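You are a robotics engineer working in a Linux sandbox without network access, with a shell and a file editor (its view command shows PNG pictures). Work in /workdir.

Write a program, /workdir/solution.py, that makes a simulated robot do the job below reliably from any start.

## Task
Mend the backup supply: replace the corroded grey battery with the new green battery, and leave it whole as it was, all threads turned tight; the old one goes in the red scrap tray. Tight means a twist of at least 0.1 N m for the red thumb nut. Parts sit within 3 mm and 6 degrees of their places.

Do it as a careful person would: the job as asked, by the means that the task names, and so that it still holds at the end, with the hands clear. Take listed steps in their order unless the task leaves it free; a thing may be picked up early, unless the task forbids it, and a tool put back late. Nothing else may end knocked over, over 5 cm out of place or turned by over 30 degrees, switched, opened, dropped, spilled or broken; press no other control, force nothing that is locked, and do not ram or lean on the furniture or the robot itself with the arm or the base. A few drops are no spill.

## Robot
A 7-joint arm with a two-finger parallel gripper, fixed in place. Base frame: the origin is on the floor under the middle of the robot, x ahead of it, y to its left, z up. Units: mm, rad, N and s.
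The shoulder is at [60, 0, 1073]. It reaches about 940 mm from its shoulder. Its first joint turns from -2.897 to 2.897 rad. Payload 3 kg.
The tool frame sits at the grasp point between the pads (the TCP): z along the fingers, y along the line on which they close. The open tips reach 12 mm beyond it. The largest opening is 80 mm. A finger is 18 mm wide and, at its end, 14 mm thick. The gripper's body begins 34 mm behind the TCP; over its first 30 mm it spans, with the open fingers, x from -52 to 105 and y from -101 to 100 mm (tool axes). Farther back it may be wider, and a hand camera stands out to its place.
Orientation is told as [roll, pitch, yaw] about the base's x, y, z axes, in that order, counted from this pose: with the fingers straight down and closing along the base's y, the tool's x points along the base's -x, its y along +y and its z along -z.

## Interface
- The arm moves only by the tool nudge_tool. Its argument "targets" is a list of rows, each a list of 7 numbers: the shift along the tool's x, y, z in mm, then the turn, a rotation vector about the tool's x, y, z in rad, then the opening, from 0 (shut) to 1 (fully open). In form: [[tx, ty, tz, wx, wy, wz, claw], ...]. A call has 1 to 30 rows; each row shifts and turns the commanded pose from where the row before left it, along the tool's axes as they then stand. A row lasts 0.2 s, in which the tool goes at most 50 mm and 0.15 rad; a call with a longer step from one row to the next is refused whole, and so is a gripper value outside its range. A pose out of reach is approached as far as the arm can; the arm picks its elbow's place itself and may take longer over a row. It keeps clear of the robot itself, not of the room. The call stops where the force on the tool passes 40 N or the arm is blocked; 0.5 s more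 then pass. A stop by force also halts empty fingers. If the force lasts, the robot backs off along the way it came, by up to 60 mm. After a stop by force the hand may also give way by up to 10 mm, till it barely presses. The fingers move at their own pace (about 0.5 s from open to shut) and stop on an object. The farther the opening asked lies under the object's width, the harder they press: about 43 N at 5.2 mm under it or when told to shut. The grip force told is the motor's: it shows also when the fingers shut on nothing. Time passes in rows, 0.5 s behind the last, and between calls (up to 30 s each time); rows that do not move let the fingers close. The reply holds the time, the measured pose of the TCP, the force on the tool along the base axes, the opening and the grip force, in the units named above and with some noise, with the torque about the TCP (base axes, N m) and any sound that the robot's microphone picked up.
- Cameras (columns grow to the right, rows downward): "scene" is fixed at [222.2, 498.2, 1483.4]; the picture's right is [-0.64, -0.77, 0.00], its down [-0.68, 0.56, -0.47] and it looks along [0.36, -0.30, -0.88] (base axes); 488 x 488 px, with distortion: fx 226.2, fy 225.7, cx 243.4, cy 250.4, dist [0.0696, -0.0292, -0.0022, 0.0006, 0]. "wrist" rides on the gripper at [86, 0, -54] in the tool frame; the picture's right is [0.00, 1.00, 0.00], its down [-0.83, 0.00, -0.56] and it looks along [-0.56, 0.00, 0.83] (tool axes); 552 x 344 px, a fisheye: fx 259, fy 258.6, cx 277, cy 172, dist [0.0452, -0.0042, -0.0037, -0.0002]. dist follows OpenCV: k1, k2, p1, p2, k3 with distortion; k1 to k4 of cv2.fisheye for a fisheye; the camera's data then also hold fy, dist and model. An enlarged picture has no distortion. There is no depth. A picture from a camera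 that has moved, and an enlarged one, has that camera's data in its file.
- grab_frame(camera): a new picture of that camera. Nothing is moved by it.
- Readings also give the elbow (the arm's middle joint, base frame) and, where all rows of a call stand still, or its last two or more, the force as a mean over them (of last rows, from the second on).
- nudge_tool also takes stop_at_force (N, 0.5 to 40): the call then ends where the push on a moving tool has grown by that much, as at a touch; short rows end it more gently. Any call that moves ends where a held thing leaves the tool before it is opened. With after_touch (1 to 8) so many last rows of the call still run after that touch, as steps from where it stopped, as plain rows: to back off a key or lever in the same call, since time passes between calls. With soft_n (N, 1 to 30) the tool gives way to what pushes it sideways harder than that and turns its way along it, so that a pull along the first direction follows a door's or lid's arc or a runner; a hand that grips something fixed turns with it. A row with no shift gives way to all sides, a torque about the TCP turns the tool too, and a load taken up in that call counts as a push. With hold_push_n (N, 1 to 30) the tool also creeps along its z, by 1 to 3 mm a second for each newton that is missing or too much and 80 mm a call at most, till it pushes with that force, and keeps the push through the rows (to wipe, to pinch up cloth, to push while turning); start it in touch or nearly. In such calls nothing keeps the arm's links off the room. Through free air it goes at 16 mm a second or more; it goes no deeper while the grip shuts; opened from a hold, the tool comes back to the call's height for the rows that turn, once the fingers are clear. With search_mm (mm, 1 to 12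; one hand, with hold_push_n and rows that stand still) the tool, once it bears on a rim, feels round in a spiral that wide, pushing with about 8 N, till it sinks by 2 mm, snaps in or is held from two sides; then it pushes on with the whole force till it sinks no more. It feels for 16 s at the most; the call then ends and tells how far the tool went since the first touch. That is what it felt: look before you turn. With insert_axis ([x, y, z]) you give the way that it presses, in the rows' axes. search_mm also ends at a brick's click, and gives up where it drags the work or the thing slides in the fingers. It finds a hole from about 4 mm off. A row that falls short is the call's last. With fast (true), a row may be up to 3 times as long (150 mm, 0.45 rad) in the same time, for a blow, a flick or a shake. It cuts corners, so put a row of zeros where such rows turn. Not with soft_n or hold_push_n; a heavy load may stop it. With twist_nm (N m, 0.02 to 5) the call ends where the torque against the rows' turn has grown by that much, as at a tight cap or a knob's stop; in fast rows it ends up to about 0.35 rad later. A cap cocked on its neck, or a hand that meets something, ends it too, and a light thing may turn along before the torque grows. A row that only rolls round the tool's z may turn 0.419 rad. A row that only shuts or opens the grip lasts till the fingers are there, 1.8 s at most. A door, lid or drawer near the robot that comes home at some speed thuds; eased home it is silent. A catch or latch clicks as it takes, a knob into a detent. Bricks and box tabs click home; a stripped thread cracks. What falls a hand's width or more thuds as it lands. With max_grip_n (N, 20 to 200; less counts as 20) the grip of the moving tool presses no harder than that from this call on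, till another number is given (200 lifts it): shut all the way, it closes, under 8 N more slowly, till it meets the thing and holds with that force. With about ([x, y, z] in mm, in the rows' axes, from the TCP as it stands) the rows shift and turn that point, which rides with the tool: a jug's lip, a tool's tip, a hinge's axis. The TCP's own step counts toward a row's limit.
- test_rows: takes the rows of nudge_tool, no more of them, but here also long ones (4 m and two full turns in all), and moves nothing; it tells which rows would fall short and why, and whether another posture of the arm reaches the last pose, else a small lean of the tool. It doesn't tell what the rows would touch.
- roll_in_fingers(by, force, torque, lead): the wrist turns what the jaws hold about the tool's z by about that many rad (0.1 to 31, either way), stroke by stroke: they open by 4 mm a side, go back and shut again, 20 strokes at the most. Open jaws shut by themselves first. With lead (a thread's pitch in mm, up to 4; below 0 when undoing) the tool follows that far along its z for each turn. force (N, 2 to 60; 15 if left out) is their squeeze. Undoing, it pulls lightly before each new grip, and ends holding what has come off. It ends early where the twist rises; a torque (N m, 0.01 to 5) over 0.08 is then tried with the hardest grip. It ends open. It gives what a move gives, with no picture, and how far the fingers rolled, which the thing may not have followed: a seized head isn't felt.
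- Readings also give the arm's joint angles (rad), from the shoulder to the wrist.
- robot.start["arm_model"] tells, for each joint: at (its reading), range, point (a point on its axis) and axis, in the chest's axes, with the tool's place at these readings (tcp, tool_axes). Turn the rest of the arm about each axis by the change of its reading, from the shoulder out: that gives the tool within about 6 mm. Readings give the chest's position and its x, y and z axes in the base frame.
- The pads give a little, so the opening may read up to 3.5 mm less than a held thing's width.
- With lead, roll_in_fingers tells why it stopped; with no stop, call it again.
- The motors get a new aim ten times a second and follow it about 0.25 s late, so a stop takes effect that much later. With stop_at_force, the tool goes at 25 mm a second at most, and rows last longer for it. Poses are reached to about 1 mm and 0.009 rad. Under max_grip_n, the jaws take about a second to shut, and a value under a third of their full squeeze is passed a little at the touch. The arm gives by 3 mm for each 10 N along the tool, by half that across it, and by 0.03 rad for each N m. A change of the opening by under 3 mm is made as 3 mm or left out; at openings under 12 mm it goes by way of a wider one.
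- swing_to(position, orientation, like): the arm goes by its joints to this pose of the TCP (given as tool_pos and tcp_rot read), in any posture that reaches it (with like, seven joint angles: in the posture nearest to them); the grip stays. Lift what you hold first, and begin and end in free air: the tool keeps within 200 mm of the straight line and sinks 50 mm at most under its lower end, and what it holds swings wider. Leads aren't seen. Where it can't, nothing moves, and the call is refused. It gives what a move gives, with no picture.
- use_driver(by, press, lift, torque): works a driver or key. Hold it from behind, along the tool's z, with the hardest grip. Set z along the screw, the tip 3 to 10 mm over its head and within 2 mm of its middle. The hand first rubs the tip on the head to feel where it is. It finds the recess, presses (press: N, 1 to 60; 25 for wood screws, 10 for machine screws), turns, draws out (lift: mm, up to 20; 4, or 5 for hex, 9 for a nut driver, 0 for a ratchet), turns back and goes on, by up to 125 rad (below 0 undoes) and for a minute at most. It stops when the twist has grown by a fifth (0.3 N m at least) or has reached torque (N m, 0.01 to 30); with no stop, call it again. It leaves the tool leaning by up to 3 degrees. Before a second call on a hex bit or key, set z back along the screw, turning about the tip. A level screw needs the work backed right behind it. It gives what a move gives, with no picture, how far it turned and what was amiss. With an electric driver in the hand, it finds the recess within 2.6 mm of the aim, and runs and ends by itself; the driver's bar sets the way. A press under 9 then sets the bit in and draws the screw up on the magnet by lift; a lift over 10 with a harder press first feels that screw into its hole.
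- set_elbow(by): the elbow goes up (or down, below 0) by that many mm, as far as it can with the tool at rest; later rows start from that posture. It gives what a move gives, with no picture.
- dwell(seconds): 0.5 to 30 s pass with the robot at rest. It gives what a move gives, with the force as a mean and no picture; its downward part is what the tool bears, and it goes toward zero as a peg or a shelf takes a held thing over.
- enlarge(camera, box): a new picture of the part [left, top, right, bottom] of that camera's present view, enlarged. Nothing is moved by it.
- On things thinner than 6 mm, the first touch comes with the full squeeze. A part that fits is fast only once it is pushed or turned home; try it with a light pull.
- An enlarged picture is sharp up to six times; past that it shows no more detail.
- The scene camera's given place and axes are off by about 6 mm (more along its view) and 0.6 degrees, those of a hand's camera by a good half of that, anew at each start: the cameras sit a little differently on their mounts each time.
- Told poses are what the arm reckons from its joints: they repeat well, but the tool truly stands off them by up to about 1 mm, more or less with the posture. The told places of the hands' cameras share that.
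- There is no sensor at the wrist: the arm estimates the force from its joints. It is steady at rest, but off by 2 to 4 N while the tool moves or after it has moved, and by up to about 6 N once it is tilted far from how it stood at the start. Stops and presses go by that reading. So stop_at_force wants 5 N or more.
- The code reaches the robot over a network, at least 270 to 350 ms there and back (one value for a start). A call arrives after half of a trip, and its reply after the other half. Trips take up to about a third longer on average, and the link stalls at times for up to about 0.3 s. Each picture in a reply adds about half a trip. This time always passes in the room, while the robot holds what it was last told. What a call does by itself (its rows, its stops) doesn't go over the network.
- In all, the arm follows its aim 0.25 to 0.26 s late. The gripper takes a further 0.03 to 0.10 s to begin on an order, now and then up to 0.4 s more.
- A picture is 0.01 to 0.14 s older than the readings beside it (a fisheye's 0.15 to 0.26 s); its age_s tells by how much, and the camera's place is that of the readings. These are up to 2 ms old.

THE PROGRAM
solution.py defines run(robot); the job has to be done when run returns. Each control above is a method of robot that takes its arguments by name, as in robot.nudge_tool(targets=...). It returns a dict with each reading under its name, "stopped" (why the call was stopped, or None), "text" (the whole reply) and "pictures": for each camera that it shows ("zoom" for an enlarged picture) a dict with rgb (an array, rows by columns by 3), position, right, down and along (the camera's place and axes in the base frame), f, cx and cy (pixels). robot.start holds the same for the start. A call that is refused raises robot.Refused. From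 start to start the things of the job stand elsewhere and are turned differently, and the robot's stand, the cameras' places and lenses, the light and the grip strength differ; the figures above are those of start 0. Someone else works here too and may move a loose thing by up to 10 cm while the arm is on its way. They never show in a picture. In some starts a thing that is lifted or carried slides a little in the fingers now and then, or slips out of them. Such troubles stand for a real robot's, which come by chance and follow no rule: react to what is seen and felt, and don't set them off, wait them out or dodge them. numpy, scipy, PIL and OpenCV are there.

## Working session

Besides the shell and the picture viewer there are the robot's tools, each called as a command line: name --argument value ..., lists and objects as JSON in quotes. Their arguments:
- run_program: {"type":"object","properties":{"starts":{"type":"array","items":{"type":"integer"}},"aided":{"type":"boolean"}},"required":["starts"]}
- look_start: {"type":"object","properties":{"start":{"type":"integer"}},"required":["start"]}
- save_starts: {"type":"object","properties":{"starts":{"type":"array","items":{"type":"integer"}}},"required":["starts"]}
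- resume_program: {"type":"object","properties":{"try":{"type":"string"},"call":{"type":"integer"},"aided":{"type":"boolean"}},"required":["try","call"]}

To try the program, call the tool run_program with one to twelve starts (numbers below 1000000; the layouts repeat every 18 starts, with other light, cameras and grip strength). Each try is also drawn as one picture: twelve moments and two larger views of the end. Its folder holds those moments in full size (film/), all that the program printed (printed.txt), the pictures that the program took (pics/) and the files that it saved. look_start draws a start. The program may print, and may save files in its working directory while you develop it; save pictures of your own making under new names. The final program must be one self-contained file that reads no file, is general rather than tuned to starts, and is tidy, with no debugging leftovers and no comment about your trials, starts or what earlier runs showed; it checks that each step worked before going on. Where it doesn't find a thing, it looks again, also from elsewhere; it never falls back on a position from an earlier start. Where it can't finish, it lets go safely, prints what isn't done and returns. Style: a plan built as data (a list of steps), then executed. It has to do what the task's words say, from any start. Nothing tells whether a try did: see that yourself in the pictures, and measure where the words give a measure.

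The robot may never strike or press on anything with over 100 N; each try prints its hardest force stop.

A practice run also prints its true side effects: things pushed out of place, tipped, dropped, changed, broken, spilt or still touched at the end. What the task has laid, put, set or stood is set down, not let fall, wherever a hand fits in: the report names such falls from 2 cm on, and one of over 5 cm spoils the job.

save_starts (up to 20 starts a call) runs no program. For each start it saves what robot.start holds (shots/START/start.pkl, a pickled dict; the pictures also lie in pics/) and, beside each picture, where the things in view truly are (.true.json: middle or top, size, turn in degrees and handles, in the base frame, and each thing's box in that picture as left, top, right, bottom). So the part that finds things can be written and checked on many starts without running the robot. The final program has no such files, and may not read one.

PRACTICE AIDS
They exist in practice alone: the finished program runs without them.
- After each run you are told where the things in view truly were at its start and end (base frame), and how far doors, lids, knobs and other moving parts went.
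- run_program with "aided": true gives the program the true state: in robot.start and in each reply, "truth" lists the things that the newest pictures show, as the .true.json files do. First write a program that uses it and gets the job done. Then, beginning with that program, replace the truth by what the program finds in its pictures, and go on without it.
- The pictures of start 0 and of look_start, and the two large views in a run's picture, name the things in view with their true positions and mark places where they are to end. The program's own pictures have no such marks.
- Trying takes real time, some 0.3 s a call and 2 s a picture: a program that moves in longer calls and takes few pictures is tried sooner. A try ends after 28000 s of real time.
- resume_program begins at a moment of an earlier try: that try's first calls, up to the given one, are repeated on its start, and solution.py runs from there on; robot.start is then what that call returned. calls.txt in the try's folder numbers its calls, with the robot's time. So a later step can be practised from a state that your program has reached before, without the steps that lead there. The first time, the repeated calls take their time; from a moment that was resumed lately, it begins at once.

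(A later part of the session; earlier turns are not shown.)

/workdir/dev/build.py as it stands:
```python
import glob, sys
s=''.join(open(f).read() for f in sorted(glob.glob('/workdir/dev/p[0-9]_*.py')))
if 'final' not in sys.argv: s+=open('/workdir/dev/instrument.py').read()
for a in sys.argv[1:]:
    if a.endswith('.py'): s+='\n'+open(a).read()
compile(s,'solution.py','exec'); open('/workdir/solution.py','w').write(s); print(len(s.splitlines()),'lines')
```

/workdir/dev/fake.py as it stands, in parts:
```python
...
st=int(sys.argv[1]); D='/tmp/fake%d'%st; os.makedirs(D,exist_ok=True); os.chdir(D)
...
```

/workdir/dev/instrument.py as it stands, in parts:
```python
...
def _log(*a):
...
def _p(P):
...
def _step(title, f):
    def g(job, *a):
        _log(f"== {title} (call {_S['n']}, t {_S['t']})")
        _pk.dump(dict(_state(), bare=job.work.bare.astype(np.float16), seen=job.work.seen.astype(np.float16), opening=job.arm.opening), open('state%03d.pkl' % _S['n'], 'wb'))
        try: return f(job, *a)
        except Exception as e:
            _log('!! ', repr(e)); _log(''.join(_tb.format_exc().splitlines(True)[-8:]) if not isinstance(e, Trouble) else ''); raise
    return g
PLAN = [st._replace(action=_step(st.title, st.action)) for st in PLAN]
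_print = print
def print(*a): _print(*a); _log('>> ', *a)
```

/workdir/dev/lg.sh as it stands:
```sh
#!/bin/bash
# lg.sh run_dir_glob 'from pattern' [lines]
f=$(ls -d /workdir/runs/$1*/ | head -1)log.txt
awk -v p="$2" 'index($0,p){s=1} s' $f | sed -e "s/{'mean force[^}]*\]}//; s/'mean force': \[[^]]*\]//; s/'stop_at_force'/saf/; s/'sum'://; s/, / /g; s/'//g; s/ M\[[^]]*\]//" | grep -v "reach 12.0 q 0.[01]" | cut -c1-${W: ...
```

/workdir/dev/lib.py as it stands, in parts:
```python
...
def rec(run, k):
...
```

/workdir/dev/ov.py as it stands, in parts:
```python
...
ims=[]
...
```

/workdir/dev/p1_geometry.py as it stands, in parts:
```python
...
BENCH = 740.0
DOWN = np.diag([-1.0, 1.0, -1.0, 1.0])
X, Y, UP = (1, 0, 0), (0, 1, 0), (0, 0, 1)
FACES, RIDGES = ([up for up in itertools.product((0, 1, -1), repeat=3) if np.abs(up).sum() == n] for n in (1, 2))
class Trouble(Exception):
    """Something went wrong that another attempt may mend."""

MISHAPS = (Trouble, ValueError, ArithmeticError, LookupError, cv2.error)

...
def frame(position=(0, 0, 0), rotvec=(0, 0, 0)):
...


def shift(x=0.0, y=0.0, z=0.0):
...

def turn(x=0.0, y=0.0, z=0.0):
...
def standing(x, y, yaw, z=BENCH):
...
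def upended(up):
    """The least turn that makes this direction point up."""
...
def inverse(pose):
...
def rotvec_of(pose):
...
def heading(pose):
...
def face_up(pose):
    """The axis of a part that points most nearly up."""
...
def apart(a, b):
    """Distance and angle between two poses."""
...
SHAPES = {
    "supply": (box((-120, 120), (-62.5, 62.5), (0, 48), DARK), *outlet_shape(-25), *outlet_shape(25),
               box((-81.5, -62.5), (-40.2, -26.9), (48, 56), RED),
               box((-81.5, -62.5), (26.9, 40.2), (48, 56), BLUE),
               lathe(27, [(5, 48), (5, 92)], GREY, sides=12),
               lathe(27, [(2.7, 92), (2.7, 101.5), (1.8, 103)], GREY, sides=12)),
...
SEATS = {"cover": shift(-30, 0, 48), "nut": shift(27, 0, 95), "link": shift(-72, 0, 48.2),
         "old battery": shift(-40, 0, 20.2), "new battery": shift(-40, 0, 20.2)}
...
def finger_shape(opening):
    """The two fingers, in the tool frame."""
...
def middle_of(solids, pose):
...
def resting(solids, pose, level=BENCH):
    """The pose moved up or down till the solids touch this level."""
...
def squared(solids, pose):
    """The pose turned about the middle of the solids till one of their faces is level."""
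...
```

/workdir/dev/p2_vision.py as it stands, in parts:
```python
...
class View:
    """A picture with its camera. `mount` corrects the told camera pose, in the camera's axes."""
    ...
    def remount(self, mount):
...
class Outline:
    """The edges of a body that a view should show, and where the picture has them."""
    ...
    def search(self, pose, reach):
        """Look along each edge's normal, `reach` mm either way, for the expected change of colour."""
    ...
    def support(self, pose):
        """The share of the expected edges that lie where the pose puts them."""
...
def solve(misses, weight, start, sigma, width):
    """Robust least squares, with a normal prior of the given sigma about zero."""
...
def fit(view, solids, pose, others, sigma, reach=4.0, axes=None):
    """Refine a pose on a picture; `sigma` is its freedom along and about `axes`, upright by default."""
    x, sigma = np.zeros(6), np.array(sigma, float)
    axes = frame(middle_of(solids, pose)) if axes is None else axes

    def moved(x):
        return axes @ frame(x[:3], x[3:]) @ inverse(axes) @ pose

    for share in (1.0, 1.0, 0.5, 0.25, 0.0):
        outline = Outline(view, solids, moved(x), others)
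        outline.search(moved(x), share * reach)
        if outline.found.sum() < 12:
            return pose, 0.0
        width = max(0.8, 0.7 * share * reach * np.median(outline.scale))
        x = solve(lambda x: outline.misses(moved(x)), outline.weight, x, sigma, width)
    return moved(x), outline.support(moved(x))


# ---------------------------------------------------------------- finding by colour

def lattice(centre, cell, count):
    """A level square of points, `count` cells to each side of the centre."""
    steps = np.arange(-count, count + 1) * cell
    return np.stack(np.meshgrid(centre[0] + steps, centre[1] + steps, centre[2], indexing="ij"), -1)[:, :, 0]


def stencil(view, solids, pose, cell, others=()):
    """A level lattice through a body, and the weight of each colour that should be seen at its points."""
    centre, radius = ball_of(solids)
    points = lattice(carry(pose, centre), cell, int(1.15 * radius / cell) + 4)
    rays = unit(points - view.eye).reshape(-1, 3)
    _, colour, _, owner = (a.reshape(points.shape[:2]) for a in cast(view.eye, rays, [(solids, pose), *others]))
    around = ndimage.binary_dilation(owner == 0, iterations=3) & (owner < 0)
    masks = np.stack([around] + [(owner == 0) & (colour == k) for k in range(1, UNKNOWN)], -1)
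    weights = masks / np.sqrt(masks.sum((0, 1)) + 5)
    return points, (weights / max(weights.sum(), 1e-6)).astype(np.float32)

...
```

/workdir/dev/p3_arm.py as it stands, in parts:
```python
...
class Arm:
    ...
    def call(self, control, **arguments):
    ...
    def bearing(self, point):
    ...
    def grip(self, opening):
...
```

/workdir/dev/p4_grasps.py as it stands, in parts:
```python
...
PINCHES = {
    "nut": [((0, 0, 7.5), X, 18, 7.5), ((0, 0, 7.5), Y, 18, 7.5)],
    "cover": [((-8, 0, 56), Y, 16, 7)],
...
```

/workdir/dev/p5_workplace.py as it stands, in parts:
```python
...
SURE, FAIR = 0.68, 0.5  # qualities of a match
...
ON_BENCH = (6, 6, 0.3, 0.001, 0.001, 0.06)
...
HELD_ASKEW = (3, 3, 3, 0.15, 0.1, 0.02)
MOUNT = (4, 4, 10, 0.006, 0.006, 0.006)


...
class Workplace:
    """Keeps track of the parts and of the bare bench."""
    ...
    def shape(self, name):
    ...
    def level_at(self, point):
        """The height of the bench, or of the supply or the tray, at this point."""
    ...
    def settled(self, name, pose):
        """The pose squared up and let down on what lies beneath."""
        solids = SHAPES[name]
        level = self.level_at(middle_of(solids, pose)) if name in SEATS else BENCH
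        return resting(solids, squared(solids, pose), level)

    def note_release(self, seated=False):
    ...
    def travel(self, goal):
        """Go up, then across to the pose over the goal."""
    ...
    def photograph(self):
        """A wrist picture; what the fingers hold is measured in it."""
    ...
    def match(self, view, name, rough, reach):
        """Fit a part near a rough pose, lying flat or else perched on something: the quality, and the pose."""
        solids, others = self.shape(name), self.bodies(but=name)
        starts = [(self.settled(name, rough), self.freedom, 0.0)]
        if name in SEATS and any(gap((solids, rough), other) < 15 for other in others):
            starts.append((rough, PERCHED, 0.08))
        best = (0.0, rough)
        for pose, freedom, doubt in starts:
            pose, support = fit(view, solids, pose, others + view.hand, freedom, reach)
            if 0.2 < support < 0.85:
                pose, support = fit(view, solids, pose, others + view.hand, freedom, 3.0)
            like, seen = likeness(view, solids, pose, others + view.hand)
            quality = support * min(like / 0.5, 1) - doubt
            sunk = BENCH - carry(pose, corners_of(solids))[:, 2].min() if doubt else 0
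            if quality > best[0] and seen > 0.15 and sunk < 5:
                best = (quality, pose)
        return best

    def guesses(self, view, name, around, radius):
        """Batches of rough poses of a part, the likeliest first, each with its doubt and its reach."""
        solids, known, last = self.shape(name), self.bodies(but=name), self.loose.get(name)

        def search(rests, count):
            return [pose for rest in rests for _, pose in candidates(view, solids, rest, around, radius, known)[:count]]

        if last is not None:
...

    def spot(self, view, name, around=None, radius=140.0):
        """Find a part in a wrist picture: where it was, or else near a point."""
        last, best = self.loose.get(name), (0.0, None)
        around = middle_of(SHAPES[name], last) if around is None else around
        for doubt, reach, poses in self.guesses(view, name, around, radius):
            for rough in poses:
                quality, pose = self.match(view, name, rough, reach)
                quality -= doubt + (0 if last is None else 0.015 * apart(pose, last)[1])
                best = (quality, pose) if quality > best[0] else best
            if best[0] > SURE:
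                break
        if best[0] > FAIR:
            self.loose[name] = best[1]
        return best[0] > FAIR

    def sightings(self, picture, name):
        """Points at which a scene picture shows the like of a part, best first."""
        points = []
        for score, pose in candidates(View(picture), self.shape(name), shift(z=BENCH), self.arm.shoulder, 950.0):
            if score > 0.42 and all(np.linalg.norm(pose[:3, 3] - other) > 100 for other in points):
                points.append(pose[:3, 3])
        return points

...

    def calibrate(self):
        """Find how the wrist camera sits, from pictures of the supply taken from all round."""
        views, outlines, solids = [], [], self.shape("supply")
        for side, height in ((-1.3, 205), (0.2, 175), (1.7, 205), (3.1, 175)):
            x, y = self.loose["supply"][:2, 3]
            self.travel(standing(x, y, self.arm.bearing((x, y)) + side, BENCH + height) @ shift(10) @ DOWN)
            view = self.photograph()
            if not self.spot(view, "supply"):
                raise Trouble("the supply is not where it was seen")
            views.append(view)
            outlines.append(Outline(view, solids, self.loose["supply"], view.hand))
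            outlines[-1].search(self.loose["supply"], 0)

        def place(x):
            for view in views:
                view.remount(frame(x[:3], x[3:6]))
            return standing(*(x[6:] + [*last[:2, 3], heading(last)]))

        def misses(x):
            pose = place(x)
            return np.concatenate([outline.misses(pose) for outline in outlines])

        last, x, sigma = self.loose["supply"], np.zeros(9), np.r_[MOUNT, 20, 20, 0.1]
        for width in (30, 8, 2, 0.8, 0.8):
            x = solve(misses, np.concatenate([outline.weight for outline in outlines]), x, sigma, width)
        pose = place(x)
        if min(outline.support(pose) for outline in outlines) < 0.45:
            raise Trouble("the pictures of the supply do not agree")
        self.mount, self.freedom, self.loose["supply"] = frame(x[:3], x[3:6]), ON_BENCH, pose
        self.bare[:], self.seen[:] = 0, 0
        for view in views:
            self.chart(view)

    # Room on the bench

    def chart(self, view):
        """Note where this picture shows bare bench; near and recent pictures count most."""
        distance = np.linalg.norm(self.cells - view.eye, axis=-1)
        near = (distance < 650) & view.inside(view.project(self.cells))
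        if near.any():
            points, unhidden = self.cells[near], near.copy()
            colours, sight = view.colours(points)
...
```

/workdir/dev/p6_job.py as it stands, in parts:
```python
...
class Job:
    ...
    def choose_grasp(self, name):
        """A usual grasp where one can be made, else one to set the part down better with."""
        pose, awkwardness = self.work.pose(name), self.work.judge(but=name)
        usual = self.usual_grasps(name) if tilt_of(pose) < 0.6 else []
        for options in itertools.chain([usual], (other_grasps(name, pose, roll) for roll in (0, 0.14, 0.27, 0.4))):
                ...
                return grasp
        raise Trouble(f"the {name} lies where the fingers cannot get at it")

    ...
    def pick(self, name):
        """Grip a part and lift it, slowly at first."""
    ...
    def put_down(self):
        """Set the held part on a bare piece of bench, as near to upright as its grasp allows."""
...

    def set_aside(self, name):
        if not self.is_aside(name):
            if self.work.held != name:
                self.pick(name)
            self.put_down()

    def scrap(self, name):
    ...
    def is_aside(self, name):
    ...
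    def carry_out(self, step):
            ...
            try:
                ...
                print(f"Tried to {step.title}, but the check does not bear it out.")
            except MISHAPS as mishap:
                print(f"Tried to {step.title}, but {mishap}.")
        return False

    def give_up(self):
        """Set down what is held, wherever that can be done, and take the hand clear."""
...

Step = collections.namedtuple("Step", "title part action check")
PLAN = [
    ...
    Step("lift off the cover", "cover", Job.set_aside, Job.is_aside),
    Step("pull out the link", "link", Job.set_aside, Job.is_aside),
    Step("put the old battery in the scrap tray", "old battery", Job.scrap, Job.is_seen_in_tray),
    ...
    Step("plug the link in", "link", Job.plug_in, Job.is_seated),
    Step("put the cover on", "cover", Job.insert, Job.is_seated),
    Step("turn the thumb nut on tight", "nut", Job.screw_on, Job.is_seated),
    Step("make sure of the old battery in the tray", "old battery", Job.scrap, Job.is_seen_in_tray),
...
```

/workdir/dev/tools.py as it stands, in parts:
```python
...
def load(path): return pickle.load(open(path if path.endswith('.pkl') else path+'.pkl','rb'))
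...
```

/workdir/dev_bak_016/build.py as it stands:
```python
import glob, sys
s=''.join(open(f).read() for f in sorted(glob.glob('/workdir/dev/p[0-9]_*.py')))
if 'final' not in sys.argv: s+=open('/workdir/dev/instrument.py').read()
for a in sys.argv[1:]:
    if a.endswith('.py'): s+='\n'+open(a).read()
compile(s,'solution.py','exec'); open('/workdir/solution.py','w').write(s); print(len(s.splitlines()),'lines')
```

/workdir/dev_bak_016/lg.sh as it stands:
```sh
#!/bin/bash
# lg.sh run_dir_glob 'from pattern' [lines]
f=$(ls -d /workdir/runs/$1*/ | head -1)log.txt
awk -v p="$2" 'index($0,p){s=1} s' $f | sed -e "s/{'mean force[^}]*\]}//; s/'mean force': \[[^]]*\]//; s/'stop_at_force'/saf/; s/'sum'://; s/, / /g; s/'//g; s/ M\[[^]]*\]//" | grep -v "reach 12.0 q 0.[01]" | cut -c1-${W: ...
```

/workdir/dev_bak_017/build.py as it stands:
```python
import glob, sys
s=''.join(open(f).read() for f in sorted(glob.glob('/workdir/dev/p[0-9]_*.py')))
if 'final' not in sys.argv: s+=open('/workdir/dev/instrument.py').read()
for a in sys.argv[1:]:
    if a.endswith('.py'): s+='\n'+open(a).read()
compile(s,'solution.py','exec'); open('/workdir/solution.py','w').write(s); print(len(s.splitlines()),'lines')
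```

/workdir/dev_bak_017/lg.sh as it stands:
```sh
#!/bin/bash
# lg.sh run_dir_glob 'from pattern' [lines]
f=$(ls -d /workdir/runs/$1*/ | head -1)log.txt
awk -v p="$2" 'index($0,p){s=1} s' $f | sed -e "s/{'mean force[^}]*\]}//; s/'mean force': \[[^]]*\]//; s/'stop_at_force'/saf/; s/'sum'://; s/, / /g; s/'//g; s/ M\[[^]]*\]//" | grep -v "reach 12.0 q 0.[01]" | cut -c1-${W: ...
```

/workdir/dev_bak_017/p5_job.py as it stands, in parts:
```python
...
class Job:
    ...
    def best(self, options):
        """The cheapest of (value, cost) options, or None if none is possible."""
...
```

View /workdir/pics/m.png

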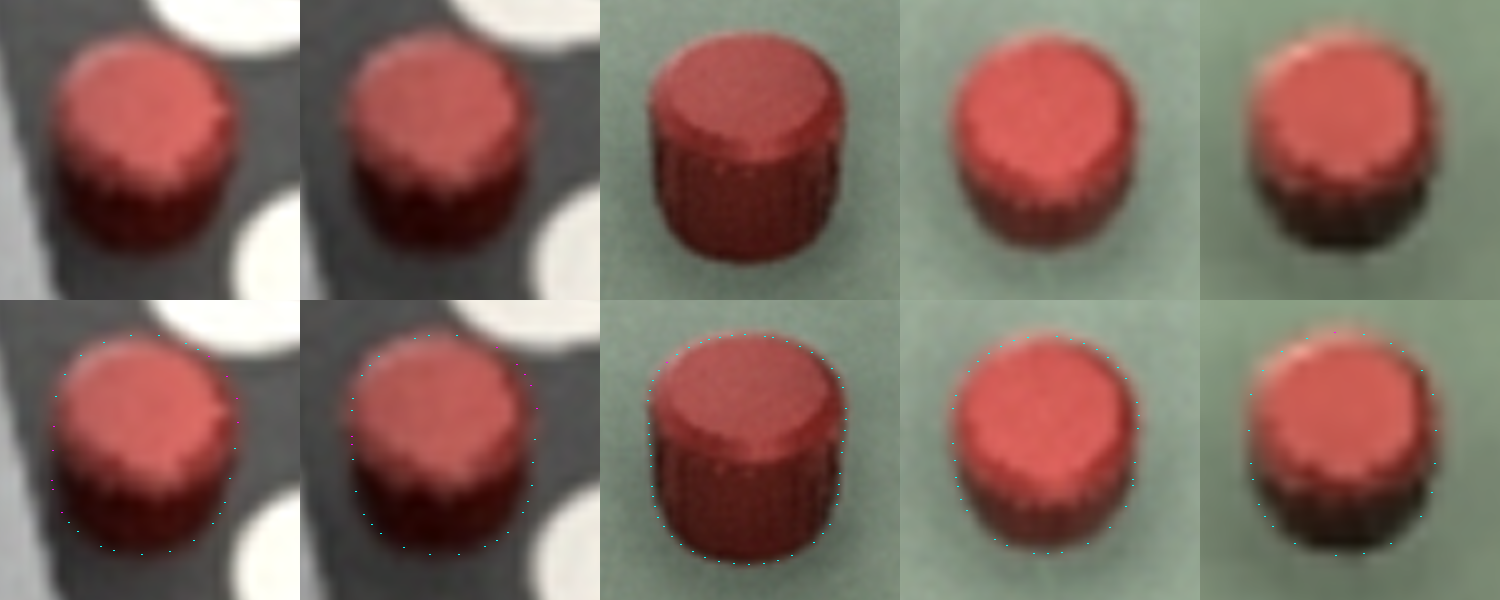

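```bash
cd /workdir && cp -r dev dev_bak_027 && python3 - <<'E'
import re
def sub(f,a,b,n=1):
    s=open(f).read(); assert s.count(a)==n,(f,a,s.count(a)); open(f,'w').write(s.replace(a,b))
f='dev/p5_workplace.py'
s=open(f).read()
i=s.index('    def calibrate(self):'); j=s.index('    # Room on the bench')
s=s[:i]+'''    def calibrate(self):
        """Find how the wrist camera sits, from pictures of the supply taken from all round."""
        outlines = []
        for side, height in ((-1.3, 205), (0.2, 175), (1.7, 205), (3.1, 175)):
            x, y = self.loose["supply"][:2, 3]
            self.travel(standing(x, y, self.arm.bearing((x, y)) + side, BENCH + height) @ shift(10) @ DOWN)
            view = self.photograph()
            if not self.spot(view, "supply"):
                raise Trouble("the supply is not where it was seen")
            outlines.append(Outline(view, self.shape("supply"), self.loose["supply"], view.hand))
            outlines[-1].search(self.loose["supply"], 0)
            mount, pose = reconcile(outlines, self.loose["supply"])
            if min(outline.support(pose) for outline in outlines) < 0.45:
                raise Trouble("the pictures of the supply do not agree")
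            self.mount, self.loose["supply"] = mount, pose
        self.freedom = ON_BENCH
        self.bare[:], self.seen[:] = 0, 0
        for outline in outlines:
            self.chart(outline.view)

'''+s[j:]
s=s.replace('MOUNT = (4, 4, 10, 0.006, 0.006, 0.006)\n','')
open(f,'w').write(s)
sub('dev/p2_vision.py','''    return moved(x), outline.support(moved(x))

''','''    return moved(x), outline.support(moved(x))


def reconcile(outlines, rough):
    """The camera mount and the pose on the bench that make several views of one body agree."""
    x, sigma = np.zeros(9), np.array([4, 4, 10, 0.006, 0.006, 0.006, 20, 20, 0.1])

    def place(x):
        for outline in outlines:
            outline.view.remount(frame(x[:3], x[3:6]))
        return standing(*(x[6:] + [*rough[:2, 3], heading(rough)]))

    def misses(x):
        pose = place(x)
        return np.concatenate([outline.misses(pose) for outline in outlines])

    for width in (30, 8, 2, 0.8, 0.8):
        x = solve(misses, np.concatenate([outline.weight for outline in outlines]), x, sigma, width)
    return frame(x[:3], x[3:6]), place(x)

''')
E
cat > /tmp/cal.py <<'E'
exec(open('/workdir/dev/lib.py').read())
import sys
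rng=np.random.default_rng(int(sys.argv[1])); bad=0; n=0
for r in sorted(glob.glob('runs/027*')):
    recs=[rec(r,k) for k in range(1,6)]
    last=sorted(glob.glob(r+'/v*.pkl'))[-1]; true_mount=load(last[:-4])['after']['mount']
    for rep in range(3):
        err=frame(rng.normal(size=3)*[3,3,5]*1.6, rng.normal(size=3)*0.004*1.6)
        pics=[]
        for v,b,d in recs:
            p=dict(d['picture']); T=v.told@true_mount@inverse(err)
            p.update(position=T[:3,3],right=T[:3,0],down=T[:3,1],along=T[:3,2]); pics.append((p,d))
        class R: start=load('shots/0/start')
        w=Workplace(Arm(R)); it=iter(pics); qs=[]
        def photo():
            p,d=next(it); v=View(p,w.mount); v.hand=[(finger_shape(round(d['width'])),d['tool'])]; return v
        w.photograph=photo; w.travel=lambda g:None
        m=w.match; best=[0]
        def mm(*a): q=m(*a); best[0]=max(best[0],q[0]); return q
        w.match=mm; sp=w.spot
        def ss(*a): best[0]=0; x=sp(*a); qs.append(round(best[0],2)); return x
        w.spot=ss; n+=1
        try:
            if not w.spot(photo(),'supply',recs[0][2]['after']['loose']['supply'][:3,3],260): raise Trouble('first')
            w.calibrate(); e=inverse(err)@w.mount; res='ok %.2f %.4f'%apart(e,np.eye(4))
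        except Trouble as t: res=str(t)
        if min(qs)<0.8 or not res.startswith('ok 0.'): bad+=1; print(r[-2:],np.round(err[:3,3],1),qs,res)
print(bad,n)
E
(python3 /tmp/cal.py 1 > /tmp/c1 2>&1 & python3 /tmp/cal.py 2 > /tmp/c2 2>&1; wait); cat /tmp/c1 /tmp/c2 | sed 's/np.float64//g'; grep -h "mount \[" runs/02[67]*/log.txt | cut -c1-60
```

```text
Traceback (most recent call last):
  File "/tmp/cal.py", line 24, in <module>
    if not w.spot(photo(),'supply',recs[0][2]['after']['loose']['supply'][:3,3],260): raise Trouble('first')
                                   ~~~~~~~~~~~~~~~~~~~~~~~~~~~~^^^^^^^^^^
KeyError: 'supply'
Traceback (most recent call last):
  File "/tmp/cal.py", line 24, in <module>
    if not w.spot(photo(),'supply',recs[0][2]['after']['loose']['supply'][:3,3],260): raise Trouble('first')
                                   ~~~~~~~~~~~~~~~~~~~~~~~~~~~~^^^^^^^^^^
KeyError: 'supply'
      mount [-0.6 2.5 1.4|0.1 -0.1 0.1] supply [274.8 479.0 
      mount [1.8 -1.3 -1.3|-0.3 -0.0 0.0] supply [554.0 -141
      mount [-0.3 -1.1 -3.1|-0.3 0.2 0.0] supply [616.6 305.
      mount [0.4 -2.2 -1.7|0.2 0.1 0.0] supply [512.9 428.7 
      mount [2.4 1.5 -2.8|0.0 0.1 0.3] supply [437.2 -153.5 
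      mount [2.3 -0.3 2.0|-0.0 0.2 0.3] supply [563.8 378.9 
      mount [-3.3 0.6 -2.4|-0.1 0.0 -0.1] supply [494.8 -167
      mount [-4.4 0.6 -2.4|-0.2 0.2 0.1] supply [157.2 470.1
      mount [-5.8 0.4 0.5|-0.4 0.1 0.4] supply [458.4 454.1 
      mount [-3.3 -2.5 2.8|-0.1 -0.1 -0.0] supply [522.8 295
      mount [1.4 3.0 -1.2|-0.1 0.2 0.2] supply [513.3 21.2 7
      mount [3.7 0.6 2.9|0.4 -0.1 0.4] supply [377.8 -549.5 
      mount [1.3 2.7 2.5|0.0 0.0 0.1] supply [615.7 493.9 74
      mount [0.8 -1.5 -9.3|-0.1 -0.0 -0.1] supply [501.4 34.
```

```bash
cd /workdir && sed -i "s/recs=\[rec(r,k) for k in range(1,6)\]/k0=min(k for k in range(1,30) if 'supply' in load(r+'\/v%03d'%k)['after']['loose']); recs=[rec(r,k) for k in range(k0,k0+5)]; print(r,k0) if k0>1 else 0/" /tmp/cal.py; (python3 /tmp/cal.py 1 > /tmp/c1 2>&1 & python3 /tmp/cal.py 2 > /tmp/c2 2>&1; wait); cat /tmp/c1 /tmp/c2 | sed 's/np.float64//g'
```

```text
runs/027_start21 2
31 [ -5.6   0.8 -17.1] [0.97, 0.68, 0.99, 0.98, 0.99] ok 0.59 0.0064
33 [-3.   1.1  5.6] [0.3] first
33 [-2.8 -0.6 -0.6] [0.79, 0.86, 0.72, 0.97, 0.93] ok 0.56 0.0072
33 [-8.   4.  -4.6] [0.79, 0.86, 0.3] the supply is not where it was seen
4 36
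runs/027_start21 2
33 [ -0.9 -10.2   6. ] [0.3] first
33 [ 3.2  1.1 -8. ] [0.79, 0.78, 0.72] the pictures of the supply do not agree
33 [  5.    2.4 -15.8] [0.43] first
34 [ 3.9 -5.3 -7.1] [1.0, 0.98, 0.35] the supply is not where it was seen
4 36
```

```bash
cd /workdir && W=200 dev/lg.sh 027_start33 '== find the supply' 20 | grep -v nudge; W=200 dev/lg.sh 027_start21 '== find the supply' 10 | grep -v nudge; python3 dev/ov.py 3 1 27.33:1,2,3,4,5 27.21:1
```

```text
== find the supply (call 0 t 0)
  #1 t2.3 set_e {by: 150} -> [364.9 -319.6 1066.9] [0.0 0.0 0.0] F[-0.5 1.1 0.5] w80.2 j357 [-0.39 -0.15 -0.69]  
  #3 t6.7 set_e {by: 150} -> [353.4 -517.7 960.2] [0.004 -0.002 -1.058] F[0.3 1.2 0.8] w80.2 j357 [-0.53 0.2 -0.14]  
  #4 picture 1 wrist
      match supply reach 12.0 q 0.80 sups 79/80 [374.2 -551.8 742.7|0.5 -0.2 -135.5] moved 9.02 err -4.0 -1.3 3.2 yaw -0.5 tilt 0 (0.1s)
  #5 t8.8 set_e {by: 150} -> [353.4 -517.7 960.2] [0.004 -0.002 -1.058] F[0.5 1.2 0.8] w80.2 j357 [-0.53 0.2 -0.14]  
  #7 t13.8 set_e {by: 150} -> [367.0 -559.4 945.2] [0.0 -0.005 -2.35] F[0.0 0.1 -0.2] w80.2 j357 [-0.52 0.28 1.1]  
  #8 picture 2 wrist
      match supply reach 4.0 q 0.86 sups 86 [375.2 -546.2 742.6|-0.3 -0.2 -135.6] moved 5.66 err -2.6 3.7 3.1 yaw -0.6 tilt 0 (0.0s)
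  #9 t15.9 set_e {by: 150} -> [367.3 -559.2 945.0] [0.0 -0.003 -2.35] F[1.7 0.9 0.9] w80.2 j357 [-0.22 0.11 1.21]  
  #11 picture 3 wrist
      match supply reach 4.0 q 0.50 sups 51/50 [374.6 -550.6 743.1|1.7 -0.2 -134.6] moved 4.53 err -4.4 0.5 3.6 yaw 0.4 tilt 0 (0.1s)
      match supply reach 12.0 q 0.20 sups 21/22 [388.9 -538.4 741.9|0.5 -0.0 -135.5] moved 1.95 err 10.6 11.9 2.4 yaw -0.5 tilt 0 (0.2s)
      match supply reach 12.0 q 0.24 sups 26/27 [417.4 -509.6 742.4|-0.2 0.3 44.5] moved 13.26 err 39.5 40.8 2.9 yaw 179.5 tilt 0 (0.1s)
  #13 picture 4 wrist
      match supply reach 4.0 q 0.97 sups 97 [380.2 -553.2 742.5|0.3 0.4 -135.7] moved 6.19 err 1.7 -3.2 3.0 yaw -0.7 tilt 0 (0.1s)
== find the supply (call 0 t 0)
  #2 t5.7 set_e {by: 150} -> [392.1 -127.5 959.9] [0.004 0.0 -0.365] F[-0.2 -0.4 0.1] w80.0 j357 [-0.43 -0.26 0.19]  
  #3 picture 1 wrist
      match supply reach 12.0 q 0.49 sups 32/49 [433.0 -155.2 738.3|2.0 -0.4 -94.3] moved 10.19 err -5.7 -1.7 -1.2 yaw 2.7 tilt 0 (0.1s)
      match supply reach 12.0 q 0.22 sups 26/26 [439.0 -138.7 735.8|-0.0 0.1 83.4] moved 7.52 err 2.0 14.3 -3.7 yaw -179.6 tilt 0 (0.1s)
      match supply reach 12.0 q 0.23 sups 30/30 [472.9 -112.7 757.3|0.2 -0.1 -6.4] moved 20.09 err 35.7 40.2 17.8 yaw 90.6 tilt 0 (0.1s)
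      spot supply False None (0.5s)
  #4 t7.9 set_e {by: 150} -> [392.1 -127.5 959.9] [0.004 0.0 -0.365] F[0.0 -0.4 -0.1] w80.0 j357 [-0.43 -0.26 0.19]  
```

View /workdir/pics/m.png

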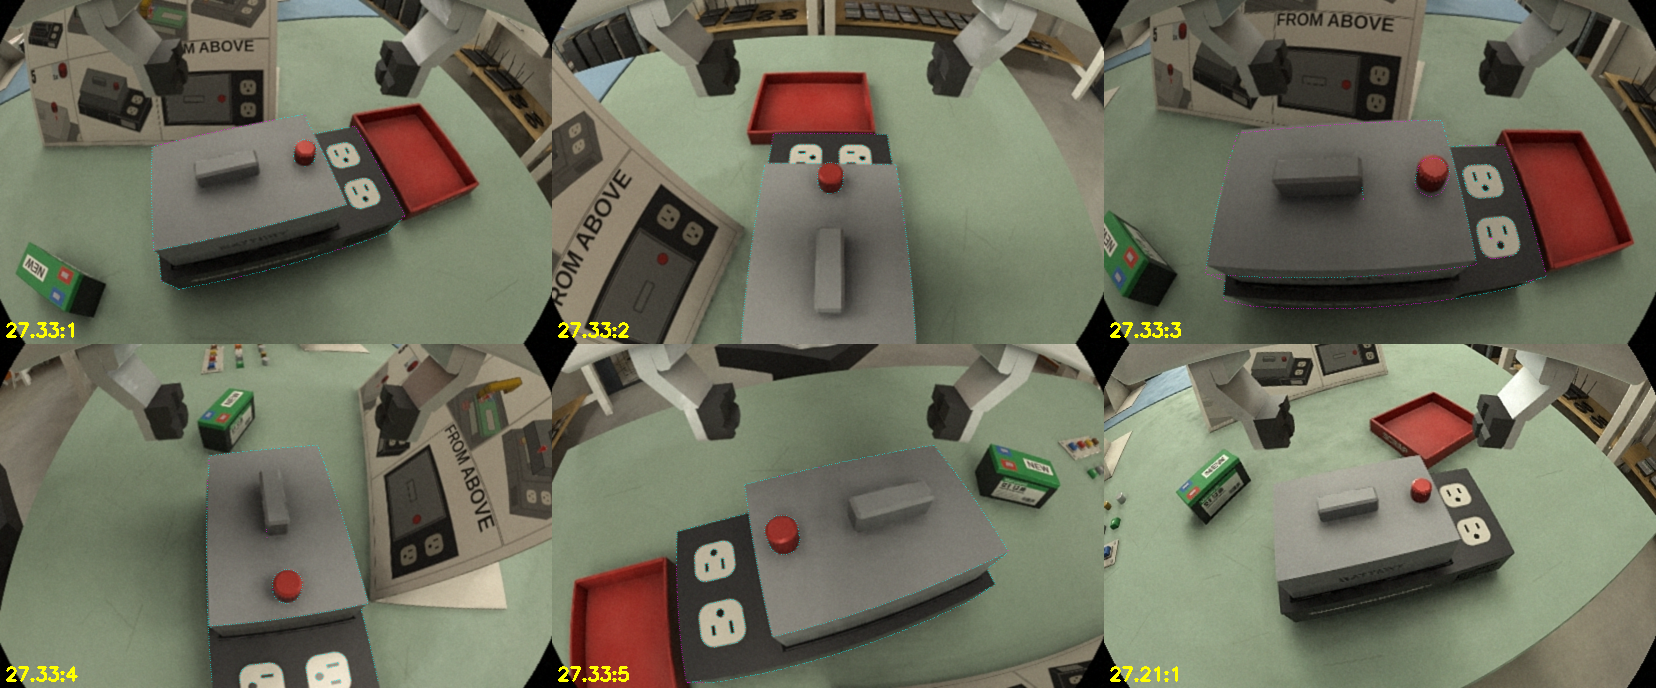

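```bash
cd /workdir && cat > dev/ed.py <<'E'
def sub(f,a,b,n=1):
    f='/workdir/dev/'+{'1':'p1_geometry','2':'p2_vision','3':'p3_arm','4':'p4_grasps','5':'p5_workplace','6':'p6_job'}.get(str(f),str(f))+'.py'
    s=open(f).read(); assert s.count(a)==n,(f,a,s.count(a)); open(f,'w').write(s.replace(a,b))
def between(f,a,b,new):
    f='/workdir/dev/'+{'1':'p1_geometry','2':'p2_vision','3':'p3_arm','4':'p4_grasps','5':'p5_workplace','6':'p6_job'}.get(str(f),str(f))+'.py'
    s=open(f).read(); assert s.count(a)==1,(f,a,s.count(a)); i=s.index(a); j=s.index(b,i+1); open(f,'w').write(s[:i]+new+s[j:])
E
python3 - <<'E'
exec(open('/workdir/dev/ed.py').read())
between(5,'    def spot(self','    def sightings','''    def spot(self, view, name, around=None, radius=140.0):
        """Find a part in a wrist picture: where it was, or else near a point."""
        last, best = self.loose.get(name), (0.0, None)
        around = middle_of(SHAPES[name], last) if around is None else around

        def rated(rough, reach, doubt):
            quality, pose = self.match(view, name, rough, reach)
            return quality - doubt - (0 if last is None else 0.015 * apart(pose, last)[1]), pose

        for doubt, reach, poses in self.guesses(view, name, around, radius):
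            found = foremost(rated(rough, reach, doubt) for rough in poses)
            if 0.25 < found[0] < 0.8:
                restarts = [found[1] @ shift(*5 * np.array(face)) for face in FACES]
                found = foremost([found] + [rated(rough, 4.0, doubt + 0.02) for rough in restarts])
            best = foremost([best, found])
            if best[0] > SURE:
                break
        if best[0] > FAIR:
            self.loose[name] = best[1]
        return best[0] > FAIR

''')
sub(1,'''    return best


# ---------------------------------------------------------------- geometry''','''    return best


def foremost(options):
    """Of (quality, value) options, the best; (0, None) if there is none."""
    return max(options, key=lambda option: option[0], default=(0.0, None))


# ---------------------------------------------------------------- geometry''')
E
(python3 /tmp/cal.py 1 > /tmp/c1 2>&1 & python3 /tmp/cal.py 2 > /tmp/c2 2>&1; wait); cat /tmp/c1 /tmp/c2 | sed 's/np.float64//g'
```

```text
runs/027_start21 2
33 [-3.   1.1  5.6] [0.8, 0.86, 0.76, 0.97, 0.93] ok 1.11 0.0132
33 [-2.8 -0.6 -0.6] [0.79, 0.86, 0.72, 0.97, 0.93] ok 0.56 0.0072
33 [-8.   4.  -4.6] [0.79, 0.86, 0.73, 0.97, 0.93] ok 0.46 0.0047
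3 36
runs/027_start21 2
33 [ -0.9 -10.2   6. ] [0.8, 0.86, 0.72, 0.97, 0.93] ok 0.27 0.0028
33 [ 3.2  1.1 -8. ] [0.79, 0.78, 0.72] the pictures of the supply do not agree
33 [  5.    2.4 -15.8] [0.43] first
3 36
```

```bash
cd /workdir && python3 - <<'E'
exec(open('/workdir/dev/ed.py').read())
sub(5,'''        """The pose squared up and let down on what lies beneath."""
        solids = SHAPES[name]
        level = self.level_at(middle_of(solids, pose)) if name in SEATS else BENCH
        return resting(solids, squared(solids, pose), level)
''','''        """The pose squared up and let down on what lies beneath; the round nut is turned like the supply."""
        solids = SHAPES[name]
        pose = squared(solids, pose)
        if name == "nut" and face_up(pose)[2]:
            pose = shift(*pose[:3, 3]) @ turn(z=heading(self.loose["supply"])) @ upended(face_up(pose))
        return resting(solids, pose, self.level_at(middle_of(solids, pose)) if name in SEATS else BENCH)
''')
sub(4,'''"nut": [((0, 0, 7.5), X, 18, 7.5), ((0, 0, 7.5), Y, 18, 7.5)],''','''"nut": [((0, 0, 7.5), X, 18, 7.5), ((0, 0, 7.5), Y, 18, 7.5), ((0, 0, 7.5), UP, 15, 9)],''')
sub(1,'''MISHAPS = (''','''class HemmedIn(Trouble):
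    """A loose part lies where the fingers cannot get at it."""


MISHAPS = (''')
sub(6,'''        raise Trouble(f"the {name} lies where the fingers cannot get at it")''','''        raise (HemmedIn if name in self.work.loose else Trouble)(f"the fingers cannot get at the {name}")''')
sub(6,'''    def set_aside(self, name):
        if not self.is_aside(name):
            if self.work.held != name:
                self.pick(name)
            self.put_down()
''','''    def move_away(self, name):
        if self.work.held != name:
            self.pick(name)
        self.put_down()

    def set_aside(self, name):
        if not self.is_aside(name):
            self.move_away(name)
''')
sub(6,'''            except MISHAPS as mishap:
                print(f"Tried to {step.title}, but {mishap}.")
''','''            except MISHAPS as mishap:
                print(f"Tried to {step.title}, but {mishap}.")
                if isinstance(mishap, HemmedIn) and not all(map(self.carry_out, step.detour)):
                    break
''')
between(6,'Step = collections','    Step("pull out the link"','''# A step's detour is taken when its part is hemmed in.
Step = collections.namedtuple("Step", "title part action check detour", defaults=[()])
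COVER_OFF = Step("lift off the cover", "cover", Job.set_aside, Job.is_aside)
COVER_ON = Step("put the cover on", "cover", Job.insert, Job.is_seated)
FREE_NUT = Step("move the nut to where there is room", "nut", Job.move_away, Job.is_aside)
PLAN = [
    Step("find the supply", "supply", Job.survey, Job.is_known),
    Step("find the new battery", "new battery", Job.locate, Job.is_known),
    Step("find the scrap tray", "tray", Job.locate, Job.is_known),
    Step("undo the thumb nut and set it aside", "nut", Job.set_aside, Job.is_aside, [COVER_OFF]),
    COVER_OFF,
''')
sub(6,'''    Step("put the cover on", "cover", Job.insert, Job.is_seated),
    Step("turn the thumb nut on tight", "nut", Job.screw_on, Job.is_seated),''','''    COVER_ON,
    Step("turn the thumb nut on tight", "nut", Job.screw_on, Job.is_seated, [COVER_OFF, FREE_NUT, COVER_ON]),''')
sub('instrument','''PLAN = [st._replace(action=_step(st.title, st.action)) for st in PLAN]''','''def _logged_step(st): return st._replace(action=_step(st.title, st.action), detour=[_logged_step(x) for x in st.detour])
PLAN = [_logged_step(st) for st in PLAN]''')
E
cat > dev/drops.py <<'E'

# ================================================================ DEV ONLY: lets go of parts on purpose, to practise recovery
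_D = dict(rng=None, plan=None, count=collections.Counter(), odds={'nut': 0.8, 'link': 0.8, 'cover': 0.6, 'old battery': 0.7, 'new battery': 0.7})
_go = Arm.go
def _go_drop(self, poses):
    job = _S['job']; w = job.work
    if _D['rng'] is None: _D['rng'] = np.random.default_rng(int(abs(self.robot.start['tool_pos'][1]) * 1000 + self.robot.start['pictures']['wrist']['rgb'].sum() % 1000))
    rng = _D['rng']; key = (w.held, _S.get('title'))
    length = np.linalg.norm(poses[-1][:3, 3] - self.pose[:3, 3]); flat = np.linalg.norm(poses[-1][:2, 3] - self.pose[:2, 3])
    if not w.held or length < 50 or len(poses) < 5 or _D['count'][key] or rng.random() > _D['odds'][w.held] * (1 if flat > 70 else 0.25):
        return _go(self, poses)
    _D['count'][key] += 1
    k = int(rng.integers(1, len(poses)))
    if k > 20: _go(self, poses[:k - 10]); poses = poses[k - 10:]; k = 10
    poses = (poses + [poses[-1]] * 3)[:k + 3]
    steps = [inverse(a) @ b for a, b in zip([self.pose] + poses, poses)]
    rows = [[*s[:3, 3], *rotvec_of(s), 0 if i < k - 1 else (self.width + 14) / 80] for i, s in enumerate(steps)]
    _log(f'>>  DROP {w.held} at {_p(poses[k] @ w.in_hand)} in supply {_p(inverse(w.loose["supply"]) @ poses[k] @ w.in_hand)}')
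    self.call('nudge_tool', targets=np.array(rows).tolist())
    self.grip(0)
    raise Trouble('the part has slipped out of the fingers')
Arm.go = _go_drop
E
python3 - <<'E'
exec(open('/workdir/dev/ed.py').read())
sub('instrument','''        _log(f"== {title} (call''','''        _S['title'] = title; _log(f"== {title} (call''')
E
sed -n 1,200p dev/fake.py | head -70; cat dev/sum.py
```

```text
"""Offline stand-in: kinematics, crude contacts and flat-shaded pictures. usage: fake.py start [slip:name:nth:face] [move:name:call]"""
import sys, os, pickle, json, runpy, time, numpy as np, cv2
st=int(sys.argv[1]); D='/tmp/fake%d'%st; os.makedirs(D,exist_ok=True); os.chdir(D)
G=runpy.run_path('/workdir/solution.py'); globals().update({k:v for k,v in G.items() if not k.startswith('_') and k!='print'})
S=pickle.load(open(f'/workdir/shots/{st}/start.pkl','rb'))
T={x['name']:x for c in ('scene','wrist') for x in json.load(open(f'/workdir/shots/{st}/pics/000_{c}.true.json'))['things']}
def tp(n,back=0):
    t=T[n]; c=t.get('centre',t.get('top')); return standing(c[0],c[1],np.radians(t['yaw']))
class Fake:
    class Refused(Exception): pass
    def __init__(s):
        s.start=S; a=Arm(s); s.a=a; s.tool=a.pose; s.w=80.; s.n=0; s.held=None; s.turns=38; s.lifts={}; s.j7=S['joint angles'][6]
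        s.P={'supply':tp('small backup supply'),'new battery':tp('new green battery'),'tray':tp('red scrap tray')}
        for n in ('nut','cover','link','old battery'): s.P[n]=s.P['supply']@SEATS[n]
        s.cam=inverse(s.tool)@View(S['pictures']['wrist']).told; s.ev=[a.split(':') for a in sys.argv[2:]]; s.rng=np.random.default_rng(st)
    def reply(s,**k):
        s.n+=1; e=Rotation.from_matrix((s.tool@DOWN)[:3,:3]).as_euler('xyz')
        for v in s.ev:
            if v[0]=='move' and int(v[2])==s.n and s.held!=v[1]:
                M=shift(*s.P[v[1]][:2,3])@standing(-60,50,0.2,0)@shift(*-s.P[v[1]][:2,3]); print('MOVED',v[1])
                for n in [n for n in s.P if n==v[1] or v[1]=='supply' and s.inseat(n)]: s.P[n]=M@s.P[n]
        return dict(dict(t=s.n,tool_pos=s.tool[:3,3].round(1).tolist(),tcp_rot=e.round(3).tolist(),width=s.w,finger_force=40*(s.held is not None),stopped=None),**{'joint angles':[0]*6+[s.j7]},**k)
    def inseat(s,n,tol=3): return n in SEATS and apart(s.P[n],s.P['supply']@SEATS[n])[0]<tol
    def floor(s,n):
        q=inverse(s.P['supply']@SEATS[n])@s.P[n]; low=carry(s.P[n],corners_of(SHAPES[n]))[:,2].min()
        if np.linalg.norm(q[:2,3])<3: return q[2,3]-(5 if n=='nut' else 0)
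        return low-BENCH-(4 if np.linalg.norm((s.P[n]-s.P['tray'])[:2,3])<50 else 0)
    def drop(s,face=None):
        n,s.held=s.held,None
        if face is not None: s.P[n]=resting(SHAPES[n],standing(*(s.P[n][:2,3]+s.rng.normal(0,15,2)),s.rng.uniform(-3,3))@upended(face))
        elif not s.inseat(n,8):
            if s.floor(n)>3: print('FELL',n,s.floor(n))
            s.P[n]=squared(SHAPES[n],s.P[n]); s.P[n]=raised(s.P[n],-s.floor(n))
    def nudge_tool(s,targets,stop_at_force=None,hold_push_n=None,**k):
        assert 1<=len(targets)<=30
        for r in targets:
            assert np.linalg.norm(r[:3])<=50 and np.linalg.norm(r[3:6])<=0.15 and 0<=r[6]<=1, r
            s.tool=s.tool@frame(r[:3],r[3:6]); p=s.a.posture(s.tool); s.j7+=wrap(p[3]+s.a.roll_middle-s.j7)
            if p[0]>719.4 or not -3.648<s.j7<2.077 or p[2]<0.1: print('LIMIT',s.n,np.round(p,2),s.j7)
            if s.held:
                s.P[s.held]=s.tool@s.ih; f=s.floor(s.held)
                for v in s.ev:
                    if v[0]=='slip' and v[1]==s.held and int(v[2])==s.lifts[s.held] and f<20 and r[2]>0 and not s.inseat(s.held,60):
                        print('SLIP',s.held); s.drop(FACES[int(v[3])]); s.w=0.; return s.reply(stopped='the held thing left the tool')
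                if f<-0.01 and (s.tool[:3,:3]@r[:3])[2]<0:
                    s.tool=raised(s.tool,-f); s.P[s.held]=s.tool@s.ih; return s.reply(stopped='changed by as much')
            if r[6]*80>s.w+1 and s.held: s.drop()
            if not s.held:
                s.w=r[6]*80
                if s.w==0:
                    for n in SEATS:
                        for c,ax,w,sh in PINCHES[n]:
                            q=carry(inverse(s.tool)@s.P[n],c)
                            if np.linalg.norm(q)<sh+9 and (abs(s.tool[:3,1]@s.P[n][:3,:3]@ax)>0.9 or n=='nut') and not s.held:
                                s.held,s.w,s.ih=n,float(w),inverse(s.tool)@s.P[n]; s.lifts[n]=s.lifts.get(n,0)+1
        return s.reply(**({'heard':'snap'} if hold_push_n==30 else {}))
    def roll_in_fingers(s,by,lead,force,torque=None):
        by=np.clip(by,-18,18); go=float(np.clip(by,-s.turns-1,38-s.turns)); s.turns+=go; s.held=None; s.w=28.
        s.tool=raised(s.tool,-go/38*5); s.P['nut']=raised(s.P['nut'],-go/38*5)
        stop='it has come off its thread' if s.turns<0 else 'rose to the torque asked for' if s.turns>=38 and torque else None
        return s.reply(**{'fingers rolled':go},stopped=stop)
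    def set_elbow(s,by): return s.reply()
    def grab_frame(s,camera):
        p=dict(S['pictures'][camera])
        if camera=='wrist':
            c=s.tool@s.cam; p.update(position=c[:3,3],right=c[:3,0],down=c[:3,1],along=c[:3,2])
        v=View(p); px=np.stack(np.meshgrid(np.arange(v.width),np.arange(v.height)),-1).reshape(-1,2)
        B=[(SHAPES[n],P) for n,P in s.P.items()]+[(finger_shape(round(s.w)),s.tool)]
        d,c,u,o=cast(v.eye,v.rays(px),B); h=v.eye+v.rays(px)*d[:,None]; c[(o<0)&((np.linalg.norm(h[:,:2],axis=1)>1100)|(np.linalg.norm(h[:,:2],axis=1)<300))]=GREY
        p['rgb']=cv2.GaussianBlur((PAINT[c]*(0.62+0.38*np.clip(u,0,1))[:,None]).reshape(v.height,v.width,3),(0,0),0.6).astype(np.uint8)
import glob,sys,re
# one line per try: landings, seats, held slides, troubles, sounds
for d in sorted(glob.glob('/workdir/runs/%s_*'%sys.argv[1]),key=lambda d:int(d.split('start')[1])):
    L=open(d+'/log.txt').read()
    land=' '.join('%.1f'%float(x) for x in re.findall(r'landed (\S+)',L))
    seat=' '.join('%s/%s'%(z,s) for z,s in re.findall(r'in seat \[\S+ \S+ (\S+)\|.*sup (\S+)',L))
    tw=' '.join(r+('!' if 'torque asked' in l else '*' if 'too hard' in l else '') for l in L.splitlines() for r in re.findall(r"'fingers rolled': (-?\d+\.\d)",l))
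    q=[float(x) for x in re.findall(r'reach 4.0 q (\S+)',L)[5:]]
    print(d.split('/')[-1],'land',land,'| seat',seat,'| tw',tw,'| qmin %.2f'%min(q or [9]),'elb',L.count('set_e'),'unseen',L.count('seen False'),'search',L.count('search_mm'),re.findall(r"'heard': '?([^'}]*)",L))
    for l in L.splitlines():
        m=re.search(r'reach (4|12).0 q (0.[6-9]|1).* moved (\S+)',l)
        if l.startswith('>>') and 'Done' not in l or '  spot ' in l or 'out of reach' in l and 'set_e' not in l: print('     ',l.strip()[:200])
```

```bash
cd /workdir && python3 dev/build.py && (timeout 500 python3 dev/fake.py 3 slip:nut:2:1 2>&1 | tail -12) && python3 dev/build.py dev/drops.py && (timeout 300 python3 dev/fake.py 4 2>&1 | tail -22)
```

```text
1615 lines
Done: the new battery is in, the supply is closed, and the old battery is in the scrap tray.
3 calls 176 cpu 26 {'cover': np.float64(0.5), 'nut': np.float64(0.4), 'link': np.float64(0.1), 'old battery': np.float64(264.4), 'new battery': np.float64(0.1)} 38.0 {'nut': 2, 'cover': 2, 'link': 2, 'old battery': 1, 'new battery': 1}
1638 lines
FELL cover 131.98784997162386
Tried to lift off the cover, but the part has slipped out of the fingers.
FELL link 131.93436236211915
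Tried to pull out the link, but the part has slipped out of the fingers.
FELL new battery 132.0500000444141
Tried to put the new battery in, but the part has slipped out of the fingers.
Tried to put the new battery in, but the fingers cannot get at the new battery.
Tried to put the new battery in, but the fingers cannot get at the new battery.
Tried to put the new battery in, but the fingers cannot get at the new battery.
Tried to put the new battery in, but the fingers cannot get at the new battery.
Not done: put the new battery in; plug the link in; put the cover on; turn the thumb nut on tight; make sure of the old battery in the tray; take the hand clear.
4 calls 103 cpu 25 {'cover': np.float64(264.2), 'nut': np.float64(287.7), 'link': np.float64(233.1), 'old battery': np.float64(322.0), 'new battery': np.float64(32.1)} -1.0 {'nut': 1, 'cover': 1, 'link': 1, 'old battery': 1, 'new battery': 1}
```

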